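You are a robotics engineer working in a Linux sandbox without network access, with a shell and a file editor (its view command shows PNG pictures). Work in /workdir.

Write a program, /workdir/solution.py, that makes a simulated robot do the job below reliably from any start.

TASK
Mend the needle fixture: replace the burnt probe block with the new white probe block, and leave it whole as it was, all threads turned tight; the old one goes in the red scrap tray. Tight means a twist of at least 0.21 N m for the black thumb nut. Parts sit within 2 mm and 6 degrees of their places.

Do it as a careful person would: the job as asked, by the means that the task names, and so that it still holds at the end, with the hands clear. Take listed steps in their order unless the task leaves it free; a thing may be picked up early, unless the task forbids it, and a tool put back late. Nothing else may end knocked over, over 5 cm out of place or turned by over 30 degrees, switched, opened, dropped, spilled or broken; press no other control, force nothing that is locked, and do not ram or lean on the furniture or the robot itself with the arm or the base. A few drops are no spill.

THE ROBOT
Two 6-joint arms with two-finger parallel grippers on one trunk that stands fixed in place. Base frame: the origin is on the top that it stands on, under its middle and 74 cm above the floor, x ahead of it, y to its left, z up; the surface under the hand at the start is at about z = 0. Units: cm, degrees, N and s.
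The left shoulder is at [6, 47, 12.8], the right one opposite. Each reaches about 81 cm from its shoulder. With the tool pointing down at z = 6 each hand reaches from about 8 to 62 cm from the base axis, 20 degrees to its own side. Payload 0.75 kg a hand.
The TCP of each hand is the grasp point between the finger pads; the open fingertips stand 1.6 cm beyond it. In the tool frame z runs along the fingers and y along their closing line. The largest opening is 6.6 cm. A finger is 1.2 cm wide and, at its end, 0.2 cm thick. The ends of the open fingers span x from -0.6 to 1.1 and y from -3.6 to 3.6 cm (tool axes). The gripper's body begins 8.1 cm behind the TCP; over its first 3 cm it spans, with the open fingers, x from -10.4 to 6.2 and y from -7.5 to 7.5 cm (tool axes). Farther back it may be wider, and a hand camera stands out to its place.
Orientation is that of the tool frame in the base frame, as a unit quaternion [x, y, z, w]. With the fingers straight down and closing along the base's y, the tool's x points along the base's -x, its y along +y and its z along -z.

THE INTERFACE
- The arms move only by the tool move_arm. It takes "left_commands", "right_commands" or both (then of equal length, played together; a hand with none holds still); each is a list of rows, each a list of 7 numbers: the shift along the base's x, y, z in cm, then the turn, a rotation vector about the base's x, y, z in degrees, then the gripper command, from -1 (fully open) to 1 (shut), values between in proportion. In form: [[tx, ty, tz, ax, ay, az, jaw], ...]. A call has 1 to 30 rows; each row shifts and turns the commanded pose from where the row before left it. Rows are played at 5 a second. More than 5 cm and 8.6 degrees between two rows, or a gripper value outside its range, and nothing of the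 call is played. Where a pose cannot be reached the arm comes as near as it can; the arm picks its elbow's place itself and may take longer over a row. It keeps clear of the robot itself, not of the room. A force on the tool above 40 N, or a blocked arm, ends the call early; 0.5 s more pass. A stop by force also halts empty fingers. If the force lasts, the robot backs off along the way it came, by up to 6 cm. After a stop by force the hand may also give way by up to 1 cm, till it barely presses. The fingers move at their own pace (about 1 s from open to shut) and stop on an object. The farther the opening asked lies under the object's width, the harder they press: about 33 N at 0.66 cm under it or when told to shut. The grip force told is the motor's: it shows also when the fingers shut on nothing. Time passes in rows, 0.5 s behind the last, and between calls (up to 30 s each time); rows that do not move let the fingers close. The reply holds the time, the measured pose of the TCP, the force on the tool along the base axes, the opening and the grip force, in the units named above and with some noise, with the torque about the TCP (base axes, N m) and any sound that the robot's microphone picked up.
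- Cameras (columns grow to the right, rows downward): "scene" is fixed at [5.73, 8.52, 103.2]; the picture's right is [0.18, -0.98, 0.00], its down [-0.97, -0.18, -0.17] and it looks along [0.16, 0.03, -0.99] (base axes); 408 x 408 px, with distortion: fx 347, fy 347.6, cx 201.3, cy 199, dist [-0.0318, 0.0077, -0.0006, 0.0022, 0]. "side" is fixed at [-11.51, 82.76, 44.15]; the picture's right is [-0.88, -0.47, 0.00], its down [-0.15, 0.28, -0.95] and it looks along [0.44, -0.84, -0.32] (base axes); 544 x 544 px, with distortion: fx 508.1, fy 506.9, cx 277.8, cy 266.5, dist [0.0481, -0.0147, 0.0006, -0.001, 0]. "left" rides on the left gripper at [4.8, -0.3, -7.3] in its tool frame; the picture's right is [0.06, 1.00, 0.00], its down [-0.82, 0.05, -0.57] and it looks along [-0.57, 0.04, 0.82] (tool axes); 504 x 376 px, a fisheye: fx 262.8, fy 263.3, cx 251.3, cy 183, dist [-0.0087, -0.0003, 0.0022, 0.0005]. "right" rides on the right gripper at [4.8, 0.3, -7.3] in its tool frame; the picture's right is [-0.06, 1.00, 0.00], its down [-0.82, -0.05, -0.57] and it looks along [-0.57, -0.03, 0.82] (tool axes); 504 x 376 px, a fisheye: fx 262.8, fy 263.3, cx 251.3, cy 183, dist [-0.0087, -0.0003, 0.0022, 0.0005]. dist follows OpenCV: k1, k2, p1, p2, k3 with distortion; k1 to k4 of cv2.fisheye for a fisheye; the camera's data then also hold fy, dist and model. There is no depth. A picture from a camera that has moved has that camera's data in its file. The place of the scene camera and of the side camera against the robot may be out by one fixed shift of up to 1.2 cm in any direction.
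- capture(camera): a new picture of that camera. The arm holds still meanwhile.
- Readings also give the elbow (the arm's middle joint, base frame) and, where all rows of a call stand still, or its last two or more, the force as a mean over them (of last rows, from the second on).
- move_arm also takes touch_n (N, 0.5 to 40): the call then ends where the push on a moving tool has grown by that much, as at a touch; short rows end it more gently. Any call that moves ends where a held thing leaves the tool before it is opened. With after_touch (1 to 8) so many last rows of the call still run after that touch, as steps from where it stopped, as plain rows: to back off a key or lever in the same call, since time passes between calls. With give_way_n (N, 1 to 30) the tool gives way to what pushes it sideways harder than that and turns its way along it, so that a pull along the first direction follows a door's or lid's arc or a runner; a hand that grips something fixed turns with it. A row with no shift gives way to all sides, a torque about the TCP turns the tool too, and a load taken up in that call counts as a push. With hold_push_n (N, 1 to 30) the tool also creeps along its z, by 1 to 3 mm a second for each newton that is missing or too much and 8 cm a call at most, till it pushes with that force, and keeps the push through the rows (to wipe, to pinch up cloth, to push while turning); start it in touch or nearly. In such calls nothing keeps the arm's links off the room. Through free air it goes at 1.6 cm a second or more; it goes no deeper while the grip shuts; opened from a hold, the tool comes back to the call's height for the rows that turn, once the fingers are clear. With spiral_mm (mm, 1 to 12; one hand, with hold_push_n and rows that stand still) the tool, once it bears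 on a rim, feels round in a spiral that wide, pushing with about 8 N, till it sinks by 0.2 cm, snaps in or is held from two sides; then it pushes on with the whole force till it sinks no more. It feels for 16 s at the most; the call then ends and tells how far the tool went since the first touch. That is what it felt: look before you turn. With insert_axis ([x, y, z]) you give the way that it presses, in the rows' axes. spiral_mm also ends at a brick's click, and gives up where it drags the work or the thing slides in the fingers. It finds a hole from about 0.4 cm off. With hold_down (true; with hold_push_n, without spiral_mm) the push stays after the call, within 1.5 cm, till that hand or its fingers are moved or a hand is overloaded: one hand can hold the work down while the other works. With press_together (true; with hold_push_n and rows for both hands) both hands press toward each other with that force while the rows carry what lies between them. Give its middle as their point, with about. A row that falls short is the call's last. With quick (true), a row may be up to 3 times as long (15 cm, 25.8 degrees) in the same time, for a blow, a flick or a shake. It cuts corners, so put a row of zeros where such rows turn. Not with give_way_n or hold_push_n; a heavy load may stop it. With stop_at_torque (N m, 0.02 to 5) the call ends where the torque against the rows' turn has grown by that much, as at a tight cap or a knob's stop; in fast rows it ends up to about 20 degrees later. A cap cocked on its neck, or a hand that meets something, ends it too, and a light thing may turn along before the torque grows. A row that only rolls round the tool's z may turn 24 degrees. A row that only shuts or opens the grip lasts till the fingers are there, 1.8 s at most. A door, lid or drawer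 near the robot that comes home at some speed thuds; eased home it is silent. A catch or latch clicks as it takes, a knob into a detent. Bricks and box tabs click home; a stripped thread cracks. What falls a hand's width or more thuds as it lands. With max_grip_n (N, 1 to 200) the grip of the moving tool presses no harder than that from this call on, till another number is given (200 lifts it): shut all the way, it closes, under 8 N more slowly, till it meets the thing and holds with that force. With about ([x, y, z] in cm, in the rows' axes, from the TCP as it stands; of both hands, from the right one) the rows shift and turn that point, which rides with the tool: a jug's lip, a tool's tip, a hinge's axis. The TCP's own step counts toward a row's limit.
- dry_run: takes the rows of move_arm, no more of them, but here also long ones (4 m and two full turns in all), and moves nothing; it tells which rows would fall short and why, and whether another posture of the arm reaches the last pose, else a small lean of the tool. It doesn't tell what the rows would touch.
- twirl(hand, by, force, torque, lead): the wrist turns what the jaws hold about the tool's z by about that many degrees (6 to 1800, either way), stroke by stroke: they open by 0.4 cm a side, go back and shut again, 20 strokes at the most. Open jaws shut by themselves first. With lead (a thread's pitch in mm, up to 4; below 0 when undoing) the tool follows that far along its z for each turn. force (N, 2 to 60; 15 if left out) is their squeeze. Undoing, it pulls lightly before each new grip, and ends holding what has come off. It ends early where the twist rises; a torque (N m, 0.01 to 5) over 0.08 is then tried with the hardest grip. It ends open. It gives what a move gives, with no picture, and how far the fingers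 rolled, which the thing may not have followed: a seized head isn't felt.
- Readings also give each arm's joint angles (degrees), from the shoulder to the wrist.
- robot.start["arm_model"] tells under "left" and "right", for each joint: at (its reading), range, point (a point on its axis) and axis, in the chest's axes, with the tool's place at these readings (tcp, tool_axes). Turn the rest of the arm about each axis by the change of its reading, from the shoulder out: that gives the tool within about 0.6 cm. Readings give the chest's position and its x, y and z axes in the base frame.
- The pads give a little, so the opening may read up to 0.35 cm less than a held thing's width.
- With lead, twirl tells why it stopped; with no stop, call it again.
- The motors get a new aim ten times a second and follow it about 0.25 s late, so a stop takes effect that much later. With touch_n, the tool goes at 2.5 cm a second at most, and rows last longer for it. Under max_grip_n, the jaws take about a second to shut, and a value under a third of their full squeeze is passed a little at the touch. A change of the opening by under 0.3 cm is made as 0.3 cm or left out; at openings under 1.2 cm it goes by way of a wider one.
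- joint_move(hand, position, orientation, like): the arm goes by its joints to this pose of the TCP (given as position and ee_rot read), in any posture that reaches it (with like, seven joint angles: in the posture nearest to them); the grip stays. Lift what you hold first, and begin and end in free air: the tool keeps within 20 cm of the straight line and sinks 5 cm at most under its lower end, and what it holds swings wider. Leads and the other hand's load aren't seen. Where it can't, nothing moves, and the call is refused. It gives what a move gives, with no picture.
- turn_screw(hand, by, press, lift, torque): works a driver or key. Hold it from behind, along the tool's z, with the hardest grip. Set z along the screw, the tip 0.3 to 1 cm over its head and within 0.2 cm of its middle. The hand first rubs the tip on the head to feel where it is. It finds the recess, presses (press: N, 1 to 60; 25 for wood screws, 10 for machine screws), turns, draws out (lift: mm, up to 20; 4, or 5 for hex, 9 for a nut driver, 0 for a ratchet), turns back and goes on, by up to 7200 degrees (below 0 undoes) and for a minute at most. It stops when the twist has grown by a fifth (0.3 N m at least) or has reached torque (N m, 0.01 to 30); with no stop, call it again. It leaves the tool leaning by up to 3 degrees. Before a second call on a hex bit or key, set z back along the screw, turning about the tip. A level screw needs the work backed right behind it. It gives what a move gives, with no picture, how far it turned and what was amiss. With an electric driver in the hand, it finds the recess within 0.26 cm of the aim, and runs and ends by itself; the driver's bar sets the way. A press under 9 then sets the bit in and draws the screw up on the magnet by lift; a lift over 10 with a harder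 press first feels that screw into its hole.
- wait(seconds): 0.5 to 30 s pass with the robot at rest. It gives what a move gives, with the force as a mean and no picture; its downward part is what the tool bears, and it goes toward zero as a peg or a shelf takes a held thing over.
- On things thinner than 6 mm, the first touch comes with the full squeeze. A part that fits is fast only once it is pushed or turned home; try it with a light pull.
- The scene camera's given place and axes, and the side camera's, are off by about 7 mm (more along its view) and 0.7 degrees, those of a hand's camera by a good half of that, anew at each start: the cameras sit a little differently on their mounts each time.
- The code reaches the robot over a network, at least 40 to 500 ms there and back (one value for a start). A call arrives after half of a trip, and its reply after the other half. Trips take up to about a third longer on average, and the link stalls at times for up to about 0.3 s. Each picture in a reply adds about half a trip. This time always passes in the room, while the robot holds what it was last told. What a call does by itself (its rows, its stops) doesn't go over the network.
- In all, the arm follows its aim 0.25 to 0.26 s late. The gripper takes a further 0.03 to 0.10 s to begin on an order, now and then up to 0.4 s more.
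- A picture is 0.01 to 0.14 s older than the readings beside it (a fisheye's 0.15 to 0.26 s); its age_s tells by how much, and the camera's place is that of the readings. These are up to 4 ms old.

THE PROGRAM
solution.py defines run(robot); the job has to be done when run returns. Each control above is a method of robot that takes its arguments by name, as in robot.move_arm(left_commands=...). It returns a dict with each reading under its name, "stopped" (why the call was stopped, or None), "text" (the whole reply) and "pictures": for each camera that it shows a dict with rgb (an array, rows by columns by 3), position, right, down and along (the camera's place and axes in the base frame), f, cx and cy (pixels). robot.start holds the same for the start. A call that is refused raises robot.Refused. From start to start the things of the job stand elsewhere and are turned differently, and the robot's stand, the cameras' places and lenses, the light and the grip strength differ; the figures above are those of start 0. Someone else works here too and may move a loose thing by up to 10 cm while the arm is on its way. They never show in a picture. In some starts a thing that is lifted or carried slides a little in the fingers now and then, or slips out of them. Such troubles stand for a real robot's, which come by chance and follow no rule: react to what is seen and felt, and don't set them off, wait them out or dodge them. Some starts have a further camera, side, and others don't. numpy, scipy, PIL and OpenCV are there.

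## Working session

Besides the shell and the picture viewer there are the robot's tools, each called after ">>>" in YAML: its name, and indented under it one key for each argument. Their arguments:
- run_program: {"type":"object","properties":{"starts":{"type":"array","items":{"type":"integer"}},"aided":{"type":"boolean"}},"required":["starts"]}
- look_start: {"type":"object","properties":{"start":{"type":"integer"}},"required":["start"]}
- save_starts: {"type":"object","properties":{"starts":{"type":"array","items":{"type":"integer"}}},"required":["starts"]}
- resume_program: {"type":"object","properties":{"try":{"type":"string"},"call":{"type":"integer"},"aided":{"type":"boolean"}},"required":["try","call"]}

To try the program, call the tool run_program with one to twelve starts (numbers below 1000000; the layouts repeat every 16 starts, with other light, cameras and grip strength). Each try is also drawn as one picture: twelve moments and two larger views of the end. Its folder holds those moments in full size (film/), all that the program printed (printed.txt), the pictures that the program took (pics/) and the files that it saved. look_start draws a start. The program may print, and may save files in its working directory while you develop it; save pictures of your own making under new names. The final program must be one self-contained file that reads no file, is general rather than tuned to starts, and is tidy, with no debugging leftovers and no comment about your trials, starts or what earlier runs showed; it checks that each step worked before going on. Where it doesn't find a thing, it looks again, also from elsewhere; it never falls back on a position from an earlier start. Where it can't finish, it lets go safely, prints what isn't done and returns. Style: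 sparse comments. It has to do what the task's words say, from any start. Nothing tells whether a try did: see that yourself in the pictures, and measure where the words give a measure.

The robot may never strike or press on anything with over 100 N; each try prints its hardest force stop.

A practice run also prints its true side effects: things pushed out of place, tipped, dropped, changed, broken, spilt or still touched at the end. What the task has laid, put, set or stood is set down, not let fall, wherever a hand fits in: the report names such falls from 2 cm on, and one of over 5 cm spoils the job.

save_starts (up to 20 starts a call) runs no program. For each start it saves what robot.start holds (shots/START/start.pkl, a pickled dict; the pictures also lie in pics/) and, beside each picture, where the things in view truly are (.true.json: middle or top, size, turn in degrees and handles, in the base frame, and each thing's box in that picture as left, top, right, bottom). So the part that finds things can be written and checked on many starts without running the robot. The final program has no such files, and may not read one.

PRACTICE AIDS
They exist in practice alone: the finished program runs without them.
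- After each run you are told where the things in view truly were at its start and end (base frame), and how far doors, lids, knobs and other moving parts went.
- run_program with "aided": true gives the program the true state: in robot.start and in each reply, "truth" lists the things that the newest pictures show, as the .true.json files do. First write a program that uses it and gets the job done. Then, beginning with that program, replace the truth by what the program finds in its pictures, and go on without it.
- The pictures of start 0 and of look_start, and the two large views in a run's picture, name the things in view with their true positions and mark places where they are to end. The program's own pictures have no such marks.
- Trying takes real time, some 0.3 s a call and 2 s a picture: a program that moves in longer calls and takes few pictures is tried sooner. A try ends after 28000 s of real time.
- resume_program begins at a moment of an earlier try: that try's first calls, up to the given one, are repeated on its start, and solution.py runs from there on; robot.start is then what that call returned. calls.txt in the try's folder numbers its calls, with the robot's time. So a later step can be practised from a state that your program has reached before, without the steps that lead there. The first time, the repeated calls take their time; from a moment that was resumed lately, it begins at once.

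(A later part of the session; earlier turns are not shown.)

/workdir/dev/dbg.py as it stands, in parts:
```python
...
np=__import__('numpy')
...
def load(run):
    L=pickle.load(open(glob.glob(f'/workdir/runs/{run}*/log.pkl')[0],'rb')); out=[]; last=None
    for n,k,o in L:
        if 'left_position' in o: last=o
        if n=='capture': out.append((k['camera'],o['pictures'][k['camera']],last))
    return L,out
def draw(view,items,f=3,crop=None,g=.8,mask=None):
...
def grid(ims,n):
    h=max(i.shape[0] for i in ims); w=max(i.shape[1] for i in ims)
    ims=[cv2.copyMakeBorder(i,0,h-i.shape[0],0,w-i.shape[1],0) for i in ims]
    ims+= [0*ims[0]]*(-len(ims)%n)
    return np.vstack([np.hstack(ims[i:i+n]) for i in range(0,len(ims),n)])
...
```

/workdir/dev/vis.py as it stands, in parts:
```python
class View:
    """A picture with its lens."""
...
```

```bash
cd /workdir; head -8 runs/006_start2/printed.txt; cat > dev/t.py <<'EOF'
exec(open('/workdir/dev/dbg.py').read())
L,caps=load('006_start2')
prev=None;n=0
for nm,k,o in L:
    if 'dbg' in o:
        aim,q,way,goal=map(np.degrees,o['dbg'])
        if prev is not None and n<44: print('' if n%6 else '*','want',goal-prev[1],'daim',aim-prev[0],'dq',q-prev[1],'lead',aim-q)
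        prev=(aim,q);n+=1
cv2.imwrite('/workdir/tmp/a.png',grid([draw(View(c[1]),[],2,crop=(100,0,400,300),g=.7) for c in caps[4:7]],3))
EOF
python3 dev/t.py
```

```text
cal 193 0.9948453608247423
cal 193 0.9948453608247423
see 587 0.96 innov [-0.5  -0.31  0.44 -3.82  2.9   1.29] F [31.72  3.66  0.05] [  0.11  -0.08 -89.98]
see 646 0.94 innov [-0.05 -0.03 -0.05  0.13  0.17 -0.18] F [31.7   3.72  0.03] [  0.03  -0.12 -90.06]
settle 0.26/0.26/0.4 0.17/-0.19/0.2 0.04/0.09/0.6 0.16/-0.01/0.5 0.16/0.03/0.6 0.49/0.02/0.8
settle 0.48/-0.04/0.9 0.33/-0.15/0.3 0.02/0.05/0.4 0.11/-0.28/0.8 0.25/0.24/1.0 0.27/-0.07/0.5
settle 0.39/0.06/0.2 0.14/0.11/0.2 0.44/0.21/0.8 0.51/-0.24/1.0 0.13/0.12/0.8 0.03/0.07/0.1
settle 0.26/-0.26/0.4 0.08/0.05/0.2 0.44/-0.17/0.6 0.29/0.16/0.6 0.24/-0.22/0.6 0.36/0.25/0.5
 want [ 0.1   0.14 -0.73  0.17  0.39  0.37] daim [ 0.1   0.14 -1.93  0.67  1.29  0.37] dq [ 0.17  0.27 -1.31  0.36  0.89  0.32] lead [ 1.02  1.05 -0.56 -1.18 -0.94  1.83]
 want [-0.07 -0.13  0.58 -0.19 -0.49  0.06] daim [-0.47 -2.33  1.79 -0.69 -1.39  0.06] dq [-0.01 -0.27  0.96 -0.43 -0.95  0.66] lead [ 0.56 -1.02  0.26 -1.44 -1.38  1.23]
 want [-0.06  0.14 -0.38  0.23  0.45 -0.6 ] daim [-0.06  2.34 -1.58  0.73  1.35 -1.2 ] dq [ 0.02  0.51 -0.97  0.49  1.05 -0.67] lead [ 0.49  0.81 -0.35 -1.2  -1.07  0.69]
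 want [-0.08 -0.38  0.59 -0.25 -0.59  0.07] daim [-0.08 -2.58  1.79 -0.75 -1.49  0.06] dq [-0.01 -0.63  1.04 -0.57 -0.79 -0.29] lead [ 0.42 -1.14  0.41 -1.38 -1.78  1.04]
 want [-0.07  0.26 -0.44  0.32  0.19  0.35] daim [-0.07  2.46 -1.64  0.82  0.2   0.95] dq [-0.02  0.68 -1.03  0.47 -0.4   0.66] lead [ 0.37  0.64 -0.21 -1.03 -1.19  1.34]
* want [-0.09 -0.5   1.02 -0.15  0.23 -0.35] daim [-0.09 -2.7   2.22 -0.65  1.13 -0.95] dq [-0.09 -0.82  1.43 -0.3   1.05 -0.35] lead [ 0.37 -1.24  0.59 -1.39 -1.1   0.74]
 want [-0.    0.32 -0.41  0.14 -0.82 -0.  ] daim [-0.    2.52 -1.61  0.14 -1.72 -0.  ] dq [-0.07  0.65 -1.2   0.15 -0.64 -0.11] lead [ 0.44  0.63  0.18 -1.39 -2.18  0.84]
 want [ 0.07 -0.33  0.8  -0.   -0.18  0.11] daim [ 0.47 -2.53  2.   -0.   -0.18  0.11] dq [ 0.13 -0.36  0.95 -0.09 -0.35 -0.22] lead [ 0.78 -1.54  1.24 -1.3  -2.01  1.17]
 want [-0.06  0.03 -0.15  0.09  0.17  0.32] daim [-0.46  0.03 -1.35  0.09  0.17  0.92] dq [-0.04 -0.4  -0.07  0.12 -0.22  0.65] lead [ 0.36 -1.11 -0.04 -1.33 -1.62  1.44]
 want [-0.02  0.43 -0.08 -0.03  0.39 -0.32] daim [-0.02  2.63 -0.08 -0.03  1.29 -0.92] dq [-0.06  0.74 -0.07 -0.05  1.06 -0.31] lead [ 0.4   0.77 -0.05 -1.32 -1.39  0.83]
 want [ 0.04 -0.31 -0.01  0.01 -0.67 -0.01] daim [ 0.44 -2.51 -0.01  0.01 -1.57 -0.01] dq [ 0.31 -0.24 -0.26 -0.01 -0.88 -0.08] lead [ 0.54 -1.5   0.2  -1.29 -2.08  0.89]
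* want [-0.43  3.16 -4.18  0.03  1.41 -0.11] daim [-0.83  5.36 -4.18  0.03  2.31 -0.11] dq [-0.47  2.59 -3.19 -0.    1.16 -0.05] lead [ 0.17  1.27 -0.8  -1.27 -0.93  0.84]
 want [ 0.04  0.57 -1.    0.03  0.25 -0.05] daim [ 0.44  0.57 -1.    0.03  0.25 -0.05] dq [ 0.18  0.91 -1.32  0.01  0.42  0.14] lead [ 0.43  0.92 -0.48 -1.25 -1.1   0.64]
 want [-0.14 -0.35  0.32  0.01 -0.16 -0.2 ] daim [-0.54 -2.55  1.52  0.01 -0.17 -0.2 ] dq [-0.28 -0.53  1.04 -0.03  0.05 -0.34] lead [ 0.18 -1.09  0.01 -1.21 -1.31  0.79]
 want [ 0.14  0.19 -0.72  0.05 -0.22  0.14] daim [ 0.54  2.39 -1.92  0.05 -1.12  0.14] dq [ 0.15  0.35 -1.45  0.06 -0.66 -0.12] lead [ 0.57  0.94 -0.46 -1.23 -1.78  1.06]
 want [-0.01 -0.17  0.73 -0.02  0.44  0.27] daim [-0.01 -2.37  1.93 -0.02  1.34  0.87] dq [0.02 0.03 0.65 0.15 0.83 0.78] lead [ 0.54 -1.46  0.82 -1.4  -1.27  1.14]
 want [-0.03 -0.2   0.08 -0.17 -0.39 -0.51] daim [-0.03 -0.2   0.08 -0.17 -1.29 -1.11] dq [ 0.03 -0.17  0.17 -0.23 -0.55 -0.37] lead [ 0.48 -1.49  0.73 -1.34 -2.01  0.4 ]
* want [-0.19 -3.87  5.32  0.06 -1.4  -0.27] daim [-0.59 -3.87  5.32  0.06 -1.4  -0.27] dq [-0.51 -4.09  5.13  0.04 -1.33 -0.76] lead [ 0.41 -1.27  0.91 -1.32 -2.07  0.89]
 want [ 0.33  0.22  0.19  0.02 -0.07  0.49] daim [ 0.73  2.42  0.19  0.02 -0.07  1.09] dq [ 0.45  0.12  0.43 -0.08 -0.25  0.83] lead [ 0.69  1.03  0.67 -1.22 -1.89  1.15]
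 want [-0.12  0.1  -0.24  0.1   0.19 -0.34] daim [-0.52  0.1  -1.44  0.1   0.19 -0.94] dq [-0.28  0.39 -1.01 -0.08  0.13 -0.61] lead [ 0.45  0.73  0.25 -1.05 -1.83  0.82]
 want [ 0.16 -0.3   0.77  0.17  0.06  0.27] daim [ 0.56 -2.5   1.97  0.67  0.06  0.87] dq [ 0.24 -0.27  1.07  0.75  0.04  0.28] lead [ 0.77 -1.5   1.15 -1.12 -1.81  1.41]
 want [-0.08 -0.02 -0.29 -0.57  0.02 -0.01] daim [-0.48 -0.02 -1.49 -1.07  0.02 -0.01] dq [-0.23 -0.11 -0.6  -0.63 -0.13  0.02] lead [ 0.52 -1.41  0.26 -1.56 -1.67  1.37]
 want [ 0.15  0.09  0.3   0.06  0.15 -0.03] daim [ 0.55  2.29  1.5   0.06  0.15 -0.03] dq [ 0.65  0.23  0.59 -0.07  0.15  0.21] lead [ 0.42  0.64  1.17 -1.43 -1.67  1.12]
* want [-2.1  -2.72  4.25  0.13 -1.97 -1.84] daim [-2.5  -4.92  4.25  0.13 -1.97 -2.44] dq [-2.21 -2.73  4.06  0.06 -1.29 -2.12] lead [ 0.13 -1.54  1.36 -1.36 -2.36  0.81]
 want [ 0.11  0.02  0.18  0.08 -0.69  0.28] daim [ 0.51  0.02  0.18  0.08 -0.68  0.88] dq [ 0.01 -0.35  0.46 -0.01 -0.9   0.38] lead [ 0.62 -1.17  1.08 -1.27 -2.14  1.31]
 want [ 0.1   0.37 -0.27  0.08  0.22 -0.1 ] daim [ 0.1   2.57 -1.47  0.08  1.12 -0.1 ] dq [ 0.02  0.37 -0.22  0.19  0.29  0.11] lead [ 0.7   1.04 -0.18 -1.38 -1.32  1.1 ]
 want [ 0.08  0.   -0.06 -0.11 -0.07 -0.21] daim [ 0.08  0.   -0.06 -0.11 -0.07 -0.81] dq [ 0.01 -0.06  0.08 -0.03 -0.16 -0.54] lead [ 0.78  1.1  -0.32 -1.46 -1.23  0.84]
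 want [ 0.07  0.06 -0.14 -0.08  0.09  0.34] daim [ 0.07  0.06 -0.14 -0.08  0.09  0.94] dq [ 0.18  0.33 -0.13 -0.08  0.07  0.62] lead [ 0.67  0.82 -0.33 -1.46 -1.22  1.16]
 want [-0.11 -0.27 -0.01 -0.    0.01 -0.28] daim [-0.51 -2.47 -0.01 -0.01  0.01 -0.88] dq [-0.27 -0.41 -0.03 -0.19 -0.04 -0.71] lead [ 0.43 -1.24 -0.3  -1.28 -1.17  0.99]
* want [ 1.86  2.98 -4.86  0.19  2.09  2.13] daim [ 2.26  5.18 -4.86  0.69  2.09  2.73] dq [ 2.07  3.61 -4.96  0.63  1.79  2.56] lead [ 0.63  0.32 -0.2  -1.22 -0.87  1.16]
 want [-0.2  -0.63  0.11 -0.44  0.3  -0.43] daim [-0.6  -2.83  1.31 -0.94  0.3  -1.03] dq [-0.19 -0.61 -0.06 -0.54  0.96 -0.58] lead [ 0.22 -1.91  1.17 -1.61 -1.53  0.7 ]
 want [-0.01 -0.03  0.16  0.1  -0.66  0.14] daim [-0.01 -0.03  0.16  0.1  -1.56  0.14] dq [-0.08 -0.28  0.37 -0.12 -1.35  0.01] lead [ 0.29 -1.66  0.96 -1.39 -1.74  0.83]
 want [ 0.07  0.25 -0.2   0.22  0.69  0.13] daim [ 0.47  2.45 -1.4   0.72  1.59  0.13] dq [-0.06  0.01 -0.05  0.72  0.61 -0.13] lead [ 0.81  0.78 -0.39 -1.38 -0.76  1.09]
 want [ 0.12  0.24 -0.16 -0.49  0.08  0.26] daim [ 0.12  0.24 -0.16 -0.99  0.08  0.86] dq [ 0.14  0.25 -0.19 -0.9   0.33  0.4 ] lead [ 0.8   0.77 -0.37 -1.48 -1.01  1.56]
 want [-0.02 -0.01  0.03  0.4  -0.25 -0.13] daim [-0.02 -0.01  0.03  0.9  -1.15 -0.13] dq [ 0.13 -0.02  0.03  0.54 -1.01  0.34] lead [ 0.65  0.78 -0.37 -1.11 -1.15  1.09]
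* want [-0.92  2.27 -3.39 -0.13  1.89 -1.24] daim [-1.32  2.27 -3.39 -0.13  2.79 -1.84] dq [-1.34  2.24 -3.16  0.18  2.53 -1.68] lead [ 0.67  0.81 -0.6  -1.42 -0.89  0.93]
 want [ 0.42  0.03 -0.23 -0.31 -0.64  0.44] daim [ 0.82  0.03 -0.23 -0.81 -1.54  1.04] dq [ 0.69  0.12 -0.42 -0.82 -1.03  0.54] lead [ 0.8   0.71 -0.41 -1.41 -1.39  1.43]
 want [-0.27 -0.09  0.19  0.51  0.4  -0.1 ] daim [-0.67 -2.29  1.39  1.01  1.3  -0.1 ] dq [-0.44 -0.25  0.64  0.84  0.97  0.03] lead [ 0.58 -1.33  0.34 -1.23 -1.07  1.3 ]
 want [ 0.17  0.16 -0.45 -0.32 -0.58 -0.13] daim [ 0.57  2.36 -1.65 -0.82 -1.48 -0.13] dq [ 0.34  0.48 -0.94 -0.5  -1.08  0.02] lead [ 0.81  0.55 -0.37 -1.55 -1.46  1.14]
 want [-0.17 -0.33  0.49  0.18  0.5  -0.15] daim [-0.57 -2.53  1.69  0.68  1.4  -0.15] dq [-0.26 -0.6   0.73  0.43  0.95 -0.08] lead [ 0.5  -1.38  0.59 -1.3  -1.01  1.08]
 want [ 0.09  0.27 -0.24 -0.25 -0.45 -0.07] daim [ 0.49  2.47 -1.44 -0.75 -1.35 -0.07] dq [ 0.06  0.54 -0.89 -0.52 -0.62 -0.27] lead [ 0.93  0.55  0.04 -1.53 -1.74  1.28]
* want [ 1.34 -1.68  2.65  0.27 -0.42  1.51] daim [ 1.34 -3.88  3.85  0.77 -0.42  1.51] dq [ 1.63 -1.88  3.23  0.48 -0.6   1.57] lead [ 0.65 -1.44  0.65 -1.23 -1.55  1.23]
 want [-0.29  0.21 -0.58 -0.21  0.19 -0.05] daim [-0.69  2.41 -1.78 -0.71  0.19 -0.05] dq [-0.59  0.2  -0.8  -0.62 -0.14 -0.1 ] lead [ 0.55  0.76 -0.32 -1.32 -1.23  1.27]
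```

View /workdir/tmp/a.png

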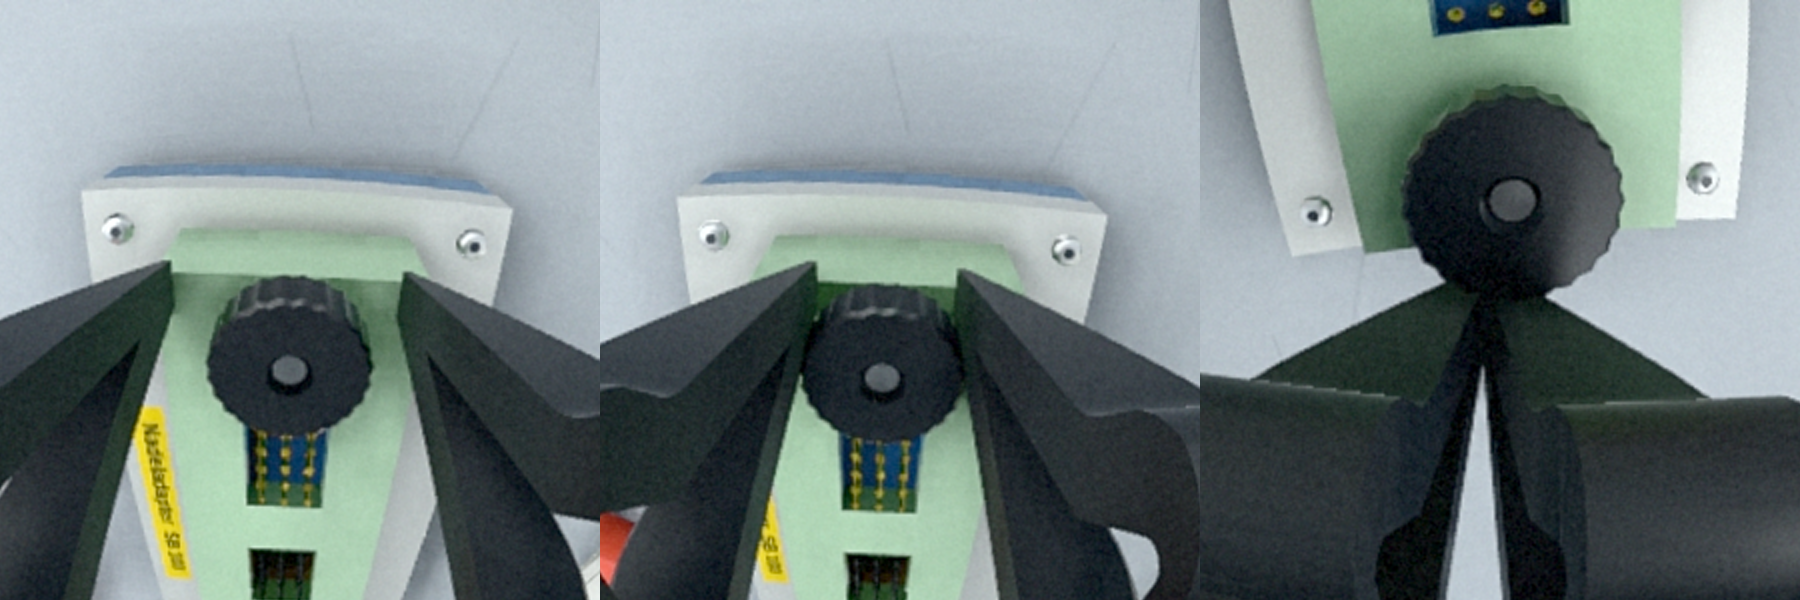

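```bash
cd /workdir && ls -la . dev runs && cat dev/base.py dev/kin.py
```

```text
.:
total 60
drwxr-xr-x  8 agent agent  4096 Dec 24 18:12 .
drwxr-xr-x 22 root  root   4096 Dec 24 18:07 ..
drwxr-xr-x  2 agent agent  4096 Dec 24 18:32 dev
drwxr-xr-x  2 agent agent  4096 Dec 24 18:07 pics
drwxr-xr-x  8 agent agent  4096 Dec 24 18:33 runs
drwxr-xr-x 58 agent agent  4096 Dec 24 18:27 shots
-rw-r--r--  1 agent agent 25224 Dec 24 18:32 solution.py
drwxr-xr-x  3 agent agent  4096 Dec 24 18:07 start0
drwxr-xr-x  2 agent agent  4096 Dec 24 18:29 tmp

dev:
total 96
drwxr-xr-x 2 agent agent  4096 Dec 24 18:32 .
drwxr-xr-x 8 agent agent  4096 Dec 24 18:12 ..
-rw-r--r-- 1 agent agent   893 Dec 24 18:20 an1.py
-rw-r--r-- 1 agent agent  5068 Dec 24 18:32 arm.py
-rw-r--r-- 1 agent agent  1829 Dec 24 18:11 base.py
-rw-r--r-- 1 agent agent  3110 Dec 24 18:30 dbg.py
-rw-r--r-- 1 agent agent  1466 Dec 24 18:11 e1.py
-rw-r--r-- 1 agent agent  2980 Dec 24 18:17 e2.py
-rw-r--r-- 1 agent agent  2471 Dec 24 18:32 e3.py
-rw-r--r-- 1 agent agent 19231 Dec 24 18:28 fing.pkl
-rw-r--r-- 1 agent agent  1461 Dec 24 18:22 fing.py
-rw-r--r-- 1 agent agent  3767 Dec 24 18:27 fing2.py
-rw-r--r-- 1 agent agent  2497 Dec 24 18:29 fixba.py
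-rw-r--r-- 1 agent agent  2178 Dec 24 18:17 kin.py
-rw-r--r-- 1 agent agent  2374 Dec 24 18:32 parts.py
-rw-r--r-- 1 agent agent   433 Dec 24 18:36 t.py
-rw-r--r-- 1 agent agent 11293 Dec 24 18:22 vis.py

runs:
total 32
drwxr-xr-x 8 agent agent 4096 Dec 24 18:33 .
drwxr-xr-x 8 agent agent 4096 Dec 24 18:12 ..
drwxr-xr-x 4 agent agent 4096 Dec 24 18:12 002_start2
drwxr-xr-x 4 agent agent 4096 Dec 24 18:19 003_start0
drwxr-xr-x 4 agent agent 4096 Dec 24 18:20 003_start13
drwxr-xr-x 4 agent agent 4096 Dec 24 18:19 003_start2
drwxr-xr-x 4 agent agent 4096 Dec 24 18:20 003_start5
drwxr-xr-x 4 agent agent 4096 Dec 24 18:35 006_start2
import pickle, time
import numpy as np
from scipy.spatial.transform import Rotation as Rot

class Log:
    def __init__(s, robot):
        s.r = robot; s.start = robot.start; s.Refused = robot.Refused; s.log = [('start', {}, robot.start)]; s.last = robot.start
    def __getattr__(s, name):
        def f(**k):
            try:
                out = getattr(s.r, name)(**k)
            except s.Refused as e:
                print('REFUSED', name, e); raise
            s.log.append((name, k, out))
            if 'left_position' in out: s.last = out
            return out
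        return f
    def save(s):
        pickle.dump(s.log, open('log.pkl', 'wb'))

def down(yaw):
    return Rot.from_euler('z', yaw, degrees=True) * Rot.from_quat([0, 1, 0, 0])

class Arm:
    def __init__(s, r, hand):
        s.r = r; s.h = hand; s.p, s.R = s.pose(); s.jaw = -1
    def pose(s):
        return np.array(s.r.last[s.h + '_position']), Rot.from_quat(s.r.last[s.h + '_ee_rot'])
    def go(s, p, R=None, step=3.0, extra=0, **k):
        R = s.R if R is None else R
        d = np.array(p) - s.p; w = (R * s.R.inv()).as_rotvec(degrees=True)
        n = max(1, int(np.ceil(max(np.linalg.norm(d) / step, np.linalg.norm(w) / 8))))
        rows = [[*(d / n), *(w / n), s.jaw]] * n + [[0] * 6 + [s.jaw]] * extra
        o = s.r.move_arm(**{s.h + '_commands': [[float(v) for v in r] for r in rows]}, **k)
        s.p, s.R = np.array(p, float), R
        q, Q = s.pose()
        print(s.h, 't', o['time_s'], 'cmd', np.round(s.p, 2), 'err', np.round(q - s.p, 2), np.round((Q * R.inv()).as_rotvec(degrees=True), 1), 'F', o[s.h + '_contact_force'], o[s.h + '_ft_torque'], 'w', o[s.h + '_width'], o['stopped'], list(o.get('pictures', {})))
        return o
def thing(o, name):
    return [t for t in o['truth'] if t['name'] == name and 'centre' in t]
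def pose_of(R, p):
    T = np.eye(4)
    T[:3, :3], T[:3, 3] = R, p
    return T

def inv(T):
    return pose_of(T[:3, :3].T, -T[:3, :3].T @ T[:3, 3])

def rot(v):
    return cv2.Rodrigues(np.asarray(v, float))[0]

def rotvec(R):
    return Rot.from_matrix(R).as_rotvec()

def apply(T, P):
    return np.asarray(P, float) @ T[:3, :3].T + T[:3, 3]

def gap(A, B):
    return np.r_[A[:3, 3] - B[:3, 3], rotvec(A[:3, :3] @ B[:3, :3].T)]

def flat(x, y, z, yaw):
    return pose_of(rot([0, 0, yaw]), [x, y, z])

def downward(p, yaw):
    return pose_of(rot([0, 0, yaw]) @ np.diag([-1., 1, -1]), p)

class Chain:
    def __init__(self, start, hand):
        m = start['arm_model'][hand]
        keep = [i for i, a in enumerate(m['axis']) if np.any(a)]
        self.keep = keep
        chest = np.array(start['chest position'])
        self.at = np.radians(m['at'])[keep]
        self.range = np.radians(m['range'])[keep]
        self.point = np.array(m['point'])[keep] + chest
        self.axis = np.array(m['axis'])[keep]
        self.axis /= np.linalg.norm(self.axis, axis=1)[:, None]
        self.tool = pose_of(Rot.from_matrix(np.array(m['tool_axes']).T).as_matrix(), np.array(m['tcp']) + chest)

    def frames(self, q):
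        T, pts, axes = np.eye(4), [], []
        for p, a, d in zip(self.point, self.axis, q - self.at):
            pts.append(apply(T, p))
            axes.append(T[:3, :3] @ a)
            R = rot(a * d)
            T = T @ pose_of(R, p - R @ p)
        return T @ self.tool, np.array(pts), np.array(axes)

    def forward(self, q):
        return self.frames(q)[0]

    def jacobian(self, q):
        T, pts, axes = self.frames(q)
        return T, np.vstack([np.cross(axes, T[:3, 3] - pts).T, axes.T])

    def solve(self, T, q):
        q = np.array(q, float)
        for _ in range(40):
            F, J = self.jacobian(q)
            e = gap(T, F)
            if np.abs(e * [1, 1, 1, 30, 30, 30]).max() < 1e-3:
                break
            J, e = J * np.c_[[1, 1, 1, 30, 30, 30]], e * [1, 1, 1, 30, 30, 30]
            d = np.linalg.solve(J.T @ J + 0.05 * np.eye(6), J.T @ e)
            q += d * min(1, 0.4 / np.abs(d).max())
        return q
```

```bash
cd /workdir && cat dev/vis.py dev/parts.py
```

```text
class View:
    """A picture with its lens."""

    def __init__(self, pic):
        self.rgb = np.asarray(pic['rgb'], np.float32)
        self.soft = cv2.GaussianBlur(self.rgb, (0, 0), 0.6)
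        self.f = np.array([pic['f'], pic.get('fy', pic['f'])])
        self.c = np.array([pic['cx'], pic['cy']])
        self.k = np.r_[pic.get('dist', []), np.zeros(5)]
        self.fisheye = pic.get('model') == 'fisheye'
        axes = np.array([pic['right'], pic['down'], pic['along']]).T
        self.given = pose_of(Rot.from_matrix(axes).as_matrix(), pic['position'])
        self.size = np.array(self.rgb.shape[1::-1])

    def project(self, P):
        xy, z, k = P[..., :2], P[..., 2], self.k
        if self.fisheye:
            r = np.maximum(np.linalg.norm(xy, axis=-1), 1e-9)
            a = np.arctan2(r, z)
            s = a * a
            uv = xy * (a * (1 + s * (k[0] + s * (k[1] + s * (k[2] + s * k[3])))) / r)[..., None]
        else:
            x, y = np.moveaxis(np.clip(xy / np.maximum(z, 1e-3)[..., None], -1.5, 1.5), -1, 0)
            s = x * x + y * y
            g = 1 + s * (k[0] + s * (k[1] + s * k[4]))
            uv = np.stack([x * g + 2 * k[2] * x * y + k[3] * (s + 2 * x * x),
                           y * g + 2 * k[3] * x * y + k[2] * (s + 2 * y * y)], -1)
        return uv * self.f + self.c

    def inside(self, uv, margin=3):
        ok = np.all((uv > margin) & (uv < self.size - 1 - margin), -1)
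        if self.fisheye:
            ok &= np.linalg.norm(uv - self.c, axis=-1) < 1.0 * self.f[0]
        return ok

    def sample(self, uv, image=None):
        image = self.soft if image is None else image
        m = uv.reshape(-1, uv.shape[-2], 2).astype(np.float32)
        out = cv2.remap(image, m, None, cv2.INTER_CUBIC, borderMode=cv2.BORDER_REPLICATE)
        return out.reshape(uv.shape[:-1] + image.shape[2:])


# the way the colour changes on stepping onto a face; ANY takes every step
STEPS = np.array([[0, 0, 0], [-1, 2, -1], [1, 1, -2], [-1, 0, 1], [-1, -1, -1], [1, 1, 1], [2, -1, -1]], float)
STEPS[1:] /= np.linalg.norm(STEPS[1:], axis=1)[:, None]
ANY, GREEN, YELLOW, BLUE, DARK, LIGHT, RED = range(7)
X, Y, Z = np.eye(3)


class Shape:
    """Points on the edges of a part, and the boxes that hide what lies behind it."""

    def __init__(self):
        self.rows, self.boxes = [], []

    def points(self, P, T, inward, face, kind, hidden=None, weight=1.0):
        """`face` must look at the camera and `hidden` away from it for the edge to count."""
        n = len(P)
        cols = [P, T, inward, face, np.zeros(3) if hidden is None else hidden, [kind], [weight]]
        self.rows.append(np.hstack([np.broadcast_to(c, (n, np.shape(c)[-1])) for c in cols]))

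    def line(self, a, b, inward, face, kind, hidden=None, weight=1.0, pitch=0.3, trim=0.15):
        a, b = np.array(a, float), np.array(b, float)
        length = np.linalg.norm(b - a)
        s = np.linspace(trim, length - trim, max(2, int(round(length / pitch))))
        self.points(a + s[:, None] * (b - a) / length, (b - a) / length, inward, face, kind, hidden, weight)

    def frame(self, x, y, z, half_x, half_y, kind, hole=False, crease=None, **more):
        for n, t, h, w in ((X, Y, half_x, half_y), (Y, X, half_y, half_x)):
            for s in (-1, 1):
                mid = np.array([x, y, z]) + s * h * n
                out = -s * n if hole else s * n
                ends = mid - w * t, mid + w * t
                if crease is None:
                    self.line(*ends, -out, Z, kind, **more)
                else:
                    self.line(*ends, -out, Z, kind, hidden=out, **more)
                    self.line(*ends, -out, out, crease, **dict(more, weight=0.5))

    def belt(self, x, y, z, half_x, half_y, inward, kind, **more):
        for n, t, h, w in ((X, Y, half_x, half_y), (Y, X, half_y, half_x)):
            for s in (-1, 1):
                mid = np.array([x, y, z]) + s * h * n
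                self.line(mid - w * t, mid + w * t, inward, s * n, kind, **more)

    def uprights(self, x, y, z0, z1, half_x, half_y, kind, **more):
        for sx in (-1, 1):
            for sy in (-1, 1):
                ends = [[x + sx * half_x, y + sy * half_y, z] for z in (z0, z1)]
                self.line(*ends, -sy * Y, sx * X, kind, hidden=sy * Y, **more)
                self.line(*ends, -sx * X, sy * Y, kind, hidden=sx * X, **more)

    def ring(self, x, y, z, radius, kind, side=0, count=32, weight=1.0):
        """A level circle: side 1 counts where the wall is seen, -1 where it isn't."""
        a = np.arange(count) * 2 * np.pi / count
        out = np.c_[np.cos(a), np.sin(a), 0 * a]
        self.points([x, y, z] + radius * out, np.cross(Z, out), Z if side > 0 else -out,
                    out if side > 0 else Z, kind, out if side < 0 else None, weight)

    def box(self, x, y, z0, z1, half_x, half_y):
        self.boxes.append((np.array([x - half_x, y - half_y, z0]), np.array([x + half_x, y + half_y, z1])))

    def table(self):
        return np.vstack(self.rows)


def shaded(P, eye, boxes, pad=-0.03):
    """Which points have one of the boxes between them and the eye."""
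    out = np.zeros(len(P), bool)
    d = eye - P
    d = np.where(np.abs(d) < 1e-9, 1e-9, d)
    for lo, hi in boxes:
        a, b = (lo - pad - P) / d, (hi + pad - P) / d
        near, far = np.minimum(a, b).max(1), np.maximum(a, b).min(1)
        out |= (far > np.maximum(near, 0)) & (near < 1)
    return out


def seen_edges(view, shape, T, mask=None, others=()):
    """The edge points in sight with the part at T (camera frame): rows, pixels and inward normals."""
    E = shape.table()
    eye = inv(T)[:3, 3]
    ray = eye - E[:, :3]
    ray /= np.linalg.norm(ray, axis=1)[:, None]
    front = (ray * E[:, 9:12]).sum(1)
    E = E[((front > 0.1) | ~E[:, 9:12].any(1)) & ((ray * E[:, 12:15]).sum(1) <= 0)]
    E = E[~shaded(E[:, :3], eye, shape.boxes)]
    for other, pose in others:
        E = E[~shaded(apply(inv(pose) @ T, E[:, :3]), inv(pose)[:3, 3], other.boxes, 0.12)]
    uv = view.project(apply(T, E[:, :3]))
    ok = view.inside(uv)
    if mask is not None:
        at = np.clip(np.round(uv).astype(int), 0, view.size - 1)
        ok &= mask[at[:, 1], at[:, 0]] == 0
    E, uv = E[ok], uv[ok]
    t = view.project(apply(T, E[:, :3] + 0.01 * E[:, 3:6])) - uv
    n = np.c_[-t[:, 1], t[:, 0]] / np.maximum(np.linalg.norm(t, axis=1), 1e-9)[:, None]
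    side = ((view.project(apply(T, E[:, :3] + 0.01 * E[:, 6:9])) - uv) * n).sum(1)
    return E, uv, n * np.where(side < 0, -1, 1)[:, None]


def find_steps(view, E, uv, n, reach):
    """Offset along the normal and strength of the likeliest colour step at each edge point."""
    s = np.arange(-reach - 1, reach + 1.01, 0.5)
    t = np.c_[n[:, 1], -n[:, 0]]
    line = uv[:, None] + s[None, :, None] * n[:, None]
    profile = sum(view.sample(line + k * t[:, None]) for k in (-1.2, 0, 1.2)) / 3
    slope, s = profile[:, 2:] - profile[:, :-2], s[1:-1]
    kind = E[:, 15].astype(int)
    size = np.linalg.norm(slope, axis=2)
    signed = np.einsum('nsc,nc->ns', slope, STEPS[kind])
    g = np.where(kind[:, None] == ANY, size, signed)
    peak = (g[:, 1:-1] >= g[:, :-2]) & (g[:, 1:-1] > g[:, 2:])
    score = peak * np.sqrt(np.maximum(g[:, 1:-1], 0)) * np.exp(-0.5 * (s[1:-1] / reach) ** 2)
    i, r = score.argmax(1) + 1, np.arange(len(E))
    strength = np.where(score.max(1) > 0, g[r, i], 0)
    j = np.clip(i[:, None] + np.arange(-2, 3), 1, len(s) - 2)
    j = j[r, size[r[:, None], j].argmax(1)]
    crest = (size[r, j] >= size[r, j - 1]) & (size[r, j] >= size[r, j + 1])
    a, b, c = (np.where(crest, size[r, j + k], g[r, i + k]) for k in (-1, 0, 1))
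    part = np.clip(0.5 * (a - c) / np.minimum(a - 2 * b + c, -1e-6), -0.5, 0.5)
    return s[np.where(crest, j, i)] + 0.5 * part, strength


def nudge(d, pivot):
    R = rot(d[3:])
    return pose_of(R, d[:3] + pivot - R @ pivot)


def edge_slopes(view, T, P, n, pivot):
    """How far the points move along their normals as the part shifts and turns about the pivot."""
    Q = apply(T, P)
    uv = view.project(Q)
    g = np.stack([((view.project(Q + 1e-3 * a) - uv) * n).sum(1) for a in T[:3, :3].T], 1) / 1e-3
    return np.c_[g, np.cross(P - pivot, g)]


def fit(view, shape, T0, sigma, mask=None, others=(), reaches=(8, 5, 3, 2, 2), pivot=(0, 0, 0), start=None):
    """Pose of a part in the camera frame, from its edges; sigma says how far it may lie from T0."""
    pivot, prior = np.array(pivot, float), np.diag(1 / np.square(sigma))
    T = T0 if start is None else start
    share, count, H = 0, 0, prior
    for reach in reaches:
        E, uv, n = seen_edges(view, shape, T, mask, others)
        if len(E) < 8:
            return Fit(T, 0, 0, prior)
        offset, strength = find_steps(view, E, uv, n, reach)
        goal = uv + offset[:, None] * n
        trust = E[:, 16] * np.clip((strength - 2) / 6, 0, 1)
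        for scale in np.maximum(0.5, reach * np.array([0.6, 0.4, 0.25, 0.2])):
            miss = ((goal - view.project(apply(T, E[:, :3]))) * n).sum(1)
            w = trust / (1 + (miss / scale) ** 2) ** 2 / (2 * scale) ** 2
            J = edge_slopes(view, T, E[:, :3], n, pivot)
            D = inv(T0) @ T
            off = np.r_[apply(D, pivot) - pivot, rotvec(D[:3, :3])]
            H = J.T @ (w[:, None] * J) + prior
            T = T @ nudge(np.linalg.solve(H, J.T @ (w * miss) - prior @ off), pivot)
        good = (np.abs(miss) < 1) & (strength > 3)
        share, count = E[good, 16].sum() / E[:, 16].sum(), int(good.sum())
    return Fit(T, share, count, H)


class Fit:
    def __init__(self, pose, share, count, info):
        self.pose, self.share, self.count = pose, share, count
        self.spread = np.sqrt(np.diag(np.linalg.inv(info)))


def best_shifts(view, shape, T, mask=None, others=(), reach=30, keep=3):
    """Poses like T, moved across the view to where the part's edges meet colour steps."""
    E, uv, n = seen_edges(view, shape, T, mask, others)
    if len(E) < 8:
        return [T]
    blur = cv2.GaussianBlur(view.rgb, (0, 0), 2.0)
    gx, gy = (cv2.Sobel(blur, cv2.CV_32F, *d) / 8 for d in ((1, 0), (0, 1)))
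    E, uv, n = (a[::max(1, len(E) // 200)] for a in (E, uv, n))
    Q = apply(T, E[:, :3])
    depth = np.median(np.linalg.norm(Q, axis=1))
    steps = np.arange(-reach, reach + 1, 2.0) * depth / view.f[0]
    shifts = np.stack(np.meshgrid(steps, steps, [0], indexing='ij'), -1).reshape(-1, 3) @ T[:3, :3].T
    at = view.project(Q[None] + shifts[:, None])
    slope = view.sample(at, gx) * n[:, :1] + view.sample(at, gy) * n[:, 1:]
    kind = E[:, 15].astype(int)
    g = np.where(kind == ANY, 0.3 * np.linalg.norm(slope, axis=2), (slope * STEPS[kind]).sum(2))
    score = (np.tanh(g / 4) * view.inside(at)).sum(1).reshape(len(steps), -1).astype(np.float32)
    tops = np.flatnonzero(score == cv2.dilate(score, np.ones((5, 5))))
    tops = tops[np.argsort(-score.ravel()[tops])][:keep]
    return [pose_of(T[:3, :3], T[:3, 3] + shifts[i]) for i in tops]


def locate(view, shape, T0, sigma, mask=None, others=(), reach=30, pivot=(0, 0, 0)):
    starts = best_shifts(view, shape, T0, mask, others, reach)
    fits = [fit(view, shape, T0, sigma, mask, others, pivot=pivot, start=s) for s in starts + [T0]]
    return max(fits, key=lambda f: f.count * f.share)
FINGER = np.array([[0.598, -0.007, 1.662], [-0.305, -0.006, 1.614], [-0.162, 0.011, 1.510],
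                   [-2.433, 0.643, -4.751], [0.879, 0.247, 1.585], [1.778, 2.191, -2.902]])
STUD_X, STUD_TOP = 8.8, 7.0
BASE_TOP, POCKET_FLOOR = 3.0, 1.8
PLATE_HEIGHT, NUT_HEIGHT, NUT_RADIUS = 2.6, 1.5, 1.45


def finger_shape(width):
    s = Shape()
    for k in (-1, 1):
        W = (FINGER + [0, width / 2, 0]) * [1, k, 1]
        s.line(W[0], W[1], k * Y, np.zeros(3), DARK, pitch=0.08, trim=0.12)
        s.line(W[2], W[3], k * Y, np.zeros(3), DARK, pitch=0.15)
        s.line(W[4], W[5], -X, np.zeros(3), DARK, pitch=0.12)
    return s


def finger_mask(view, T, width):
    mask = np.zeros(view.rgb.shape[:2], np.uint8)
    outline = np.vstack([FINGER[[0, 1, 3]], [[-3.3, 0.9, -7], [-1, 8, -7], [2.5, 9, -5], [2.3, 2.4, -3.4]], FINGER[[5, 4]]])
    for k in (-1, 1):
        pts = (outline + [0, width / 2, 0]) * [1, k, 1]
        P = np.vstack([np.linspace(a, b, 12) for a, b in zip(pts, np.roll(pts, -1, 0))])
        cv2.fillPoly(mask, [np.round(view.project(apply(T, P))).astype(np.int32)], 1)
    return cv2.dilate(mask, np.ones((7, 7), np.uint8))


def add_plate(s, z):
    top, under = z + PLATE_HEIGHT, z + 1.7
    s.frame(0, 0, top, 10, 2.7, GREEN, crease=ANY)
    s.uprights(0, 0, z, top, 10, 2.7, GREEN)
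    for x in (-5, 0, 5):
        s.frame(x, 0, top, 1.51, 0.96, LIGHT, hole=True)
    for k in (-1, 1):
        s.line([k * 10, -2.7, z], [k * 10, 2.7, z], Z, k * X, GREEN)
        s.line([-7.6, k * 2.7, under], [7.6, k * 2.7, under], Z, k * Y, GREEN)
        for j in (-1, 1):
            s.line([j * 7.6, k * 2.7, z], [j * 10, k * 2.7, z], Z, k * Y, GREEN)
        s.box(k * 8.8, 0, z, top, 1.2, 2.7)
    s.box(0, 0, under, top, 10, 2.7)
    return s


def add_nut(s, x, z):
    s.ring(x, 0, z + NUT_HEIGHT, NUT_RADIUS, DARK, -1)
    s.ring(x, 0, z, NUT_RADIUS, DARK, 1)
    s.box(x, 0, z, z + NUT_HEIGHT, 1.05, 1.05)
    return s


def fixture_shape(plate=True, nuts=()):
    s = Shape()
    s.frame(0, 0, BASE_TOP, 11, 5.2, ANY)
    s.belt(0, 0, POCKET_FLOOR, 11, 5.2, -Z, BLUE)
    s.belt(0, 0, 0, 11, 5.2, Z, BLUE, weight=0.3)
    s.frame(0, -4.18, BASE_TOP, 4.57, 0.53, YELLOW)
    s.box(0, 0, 0, BASE_TOP, 11, 5.2)
    if plate:
        add_plate(s, BASE_TOP)
    for end in nuts:
        add_nut(s, end * STUD_X, BASE_TOP + PLATE_HEIGHT)
    return s
```

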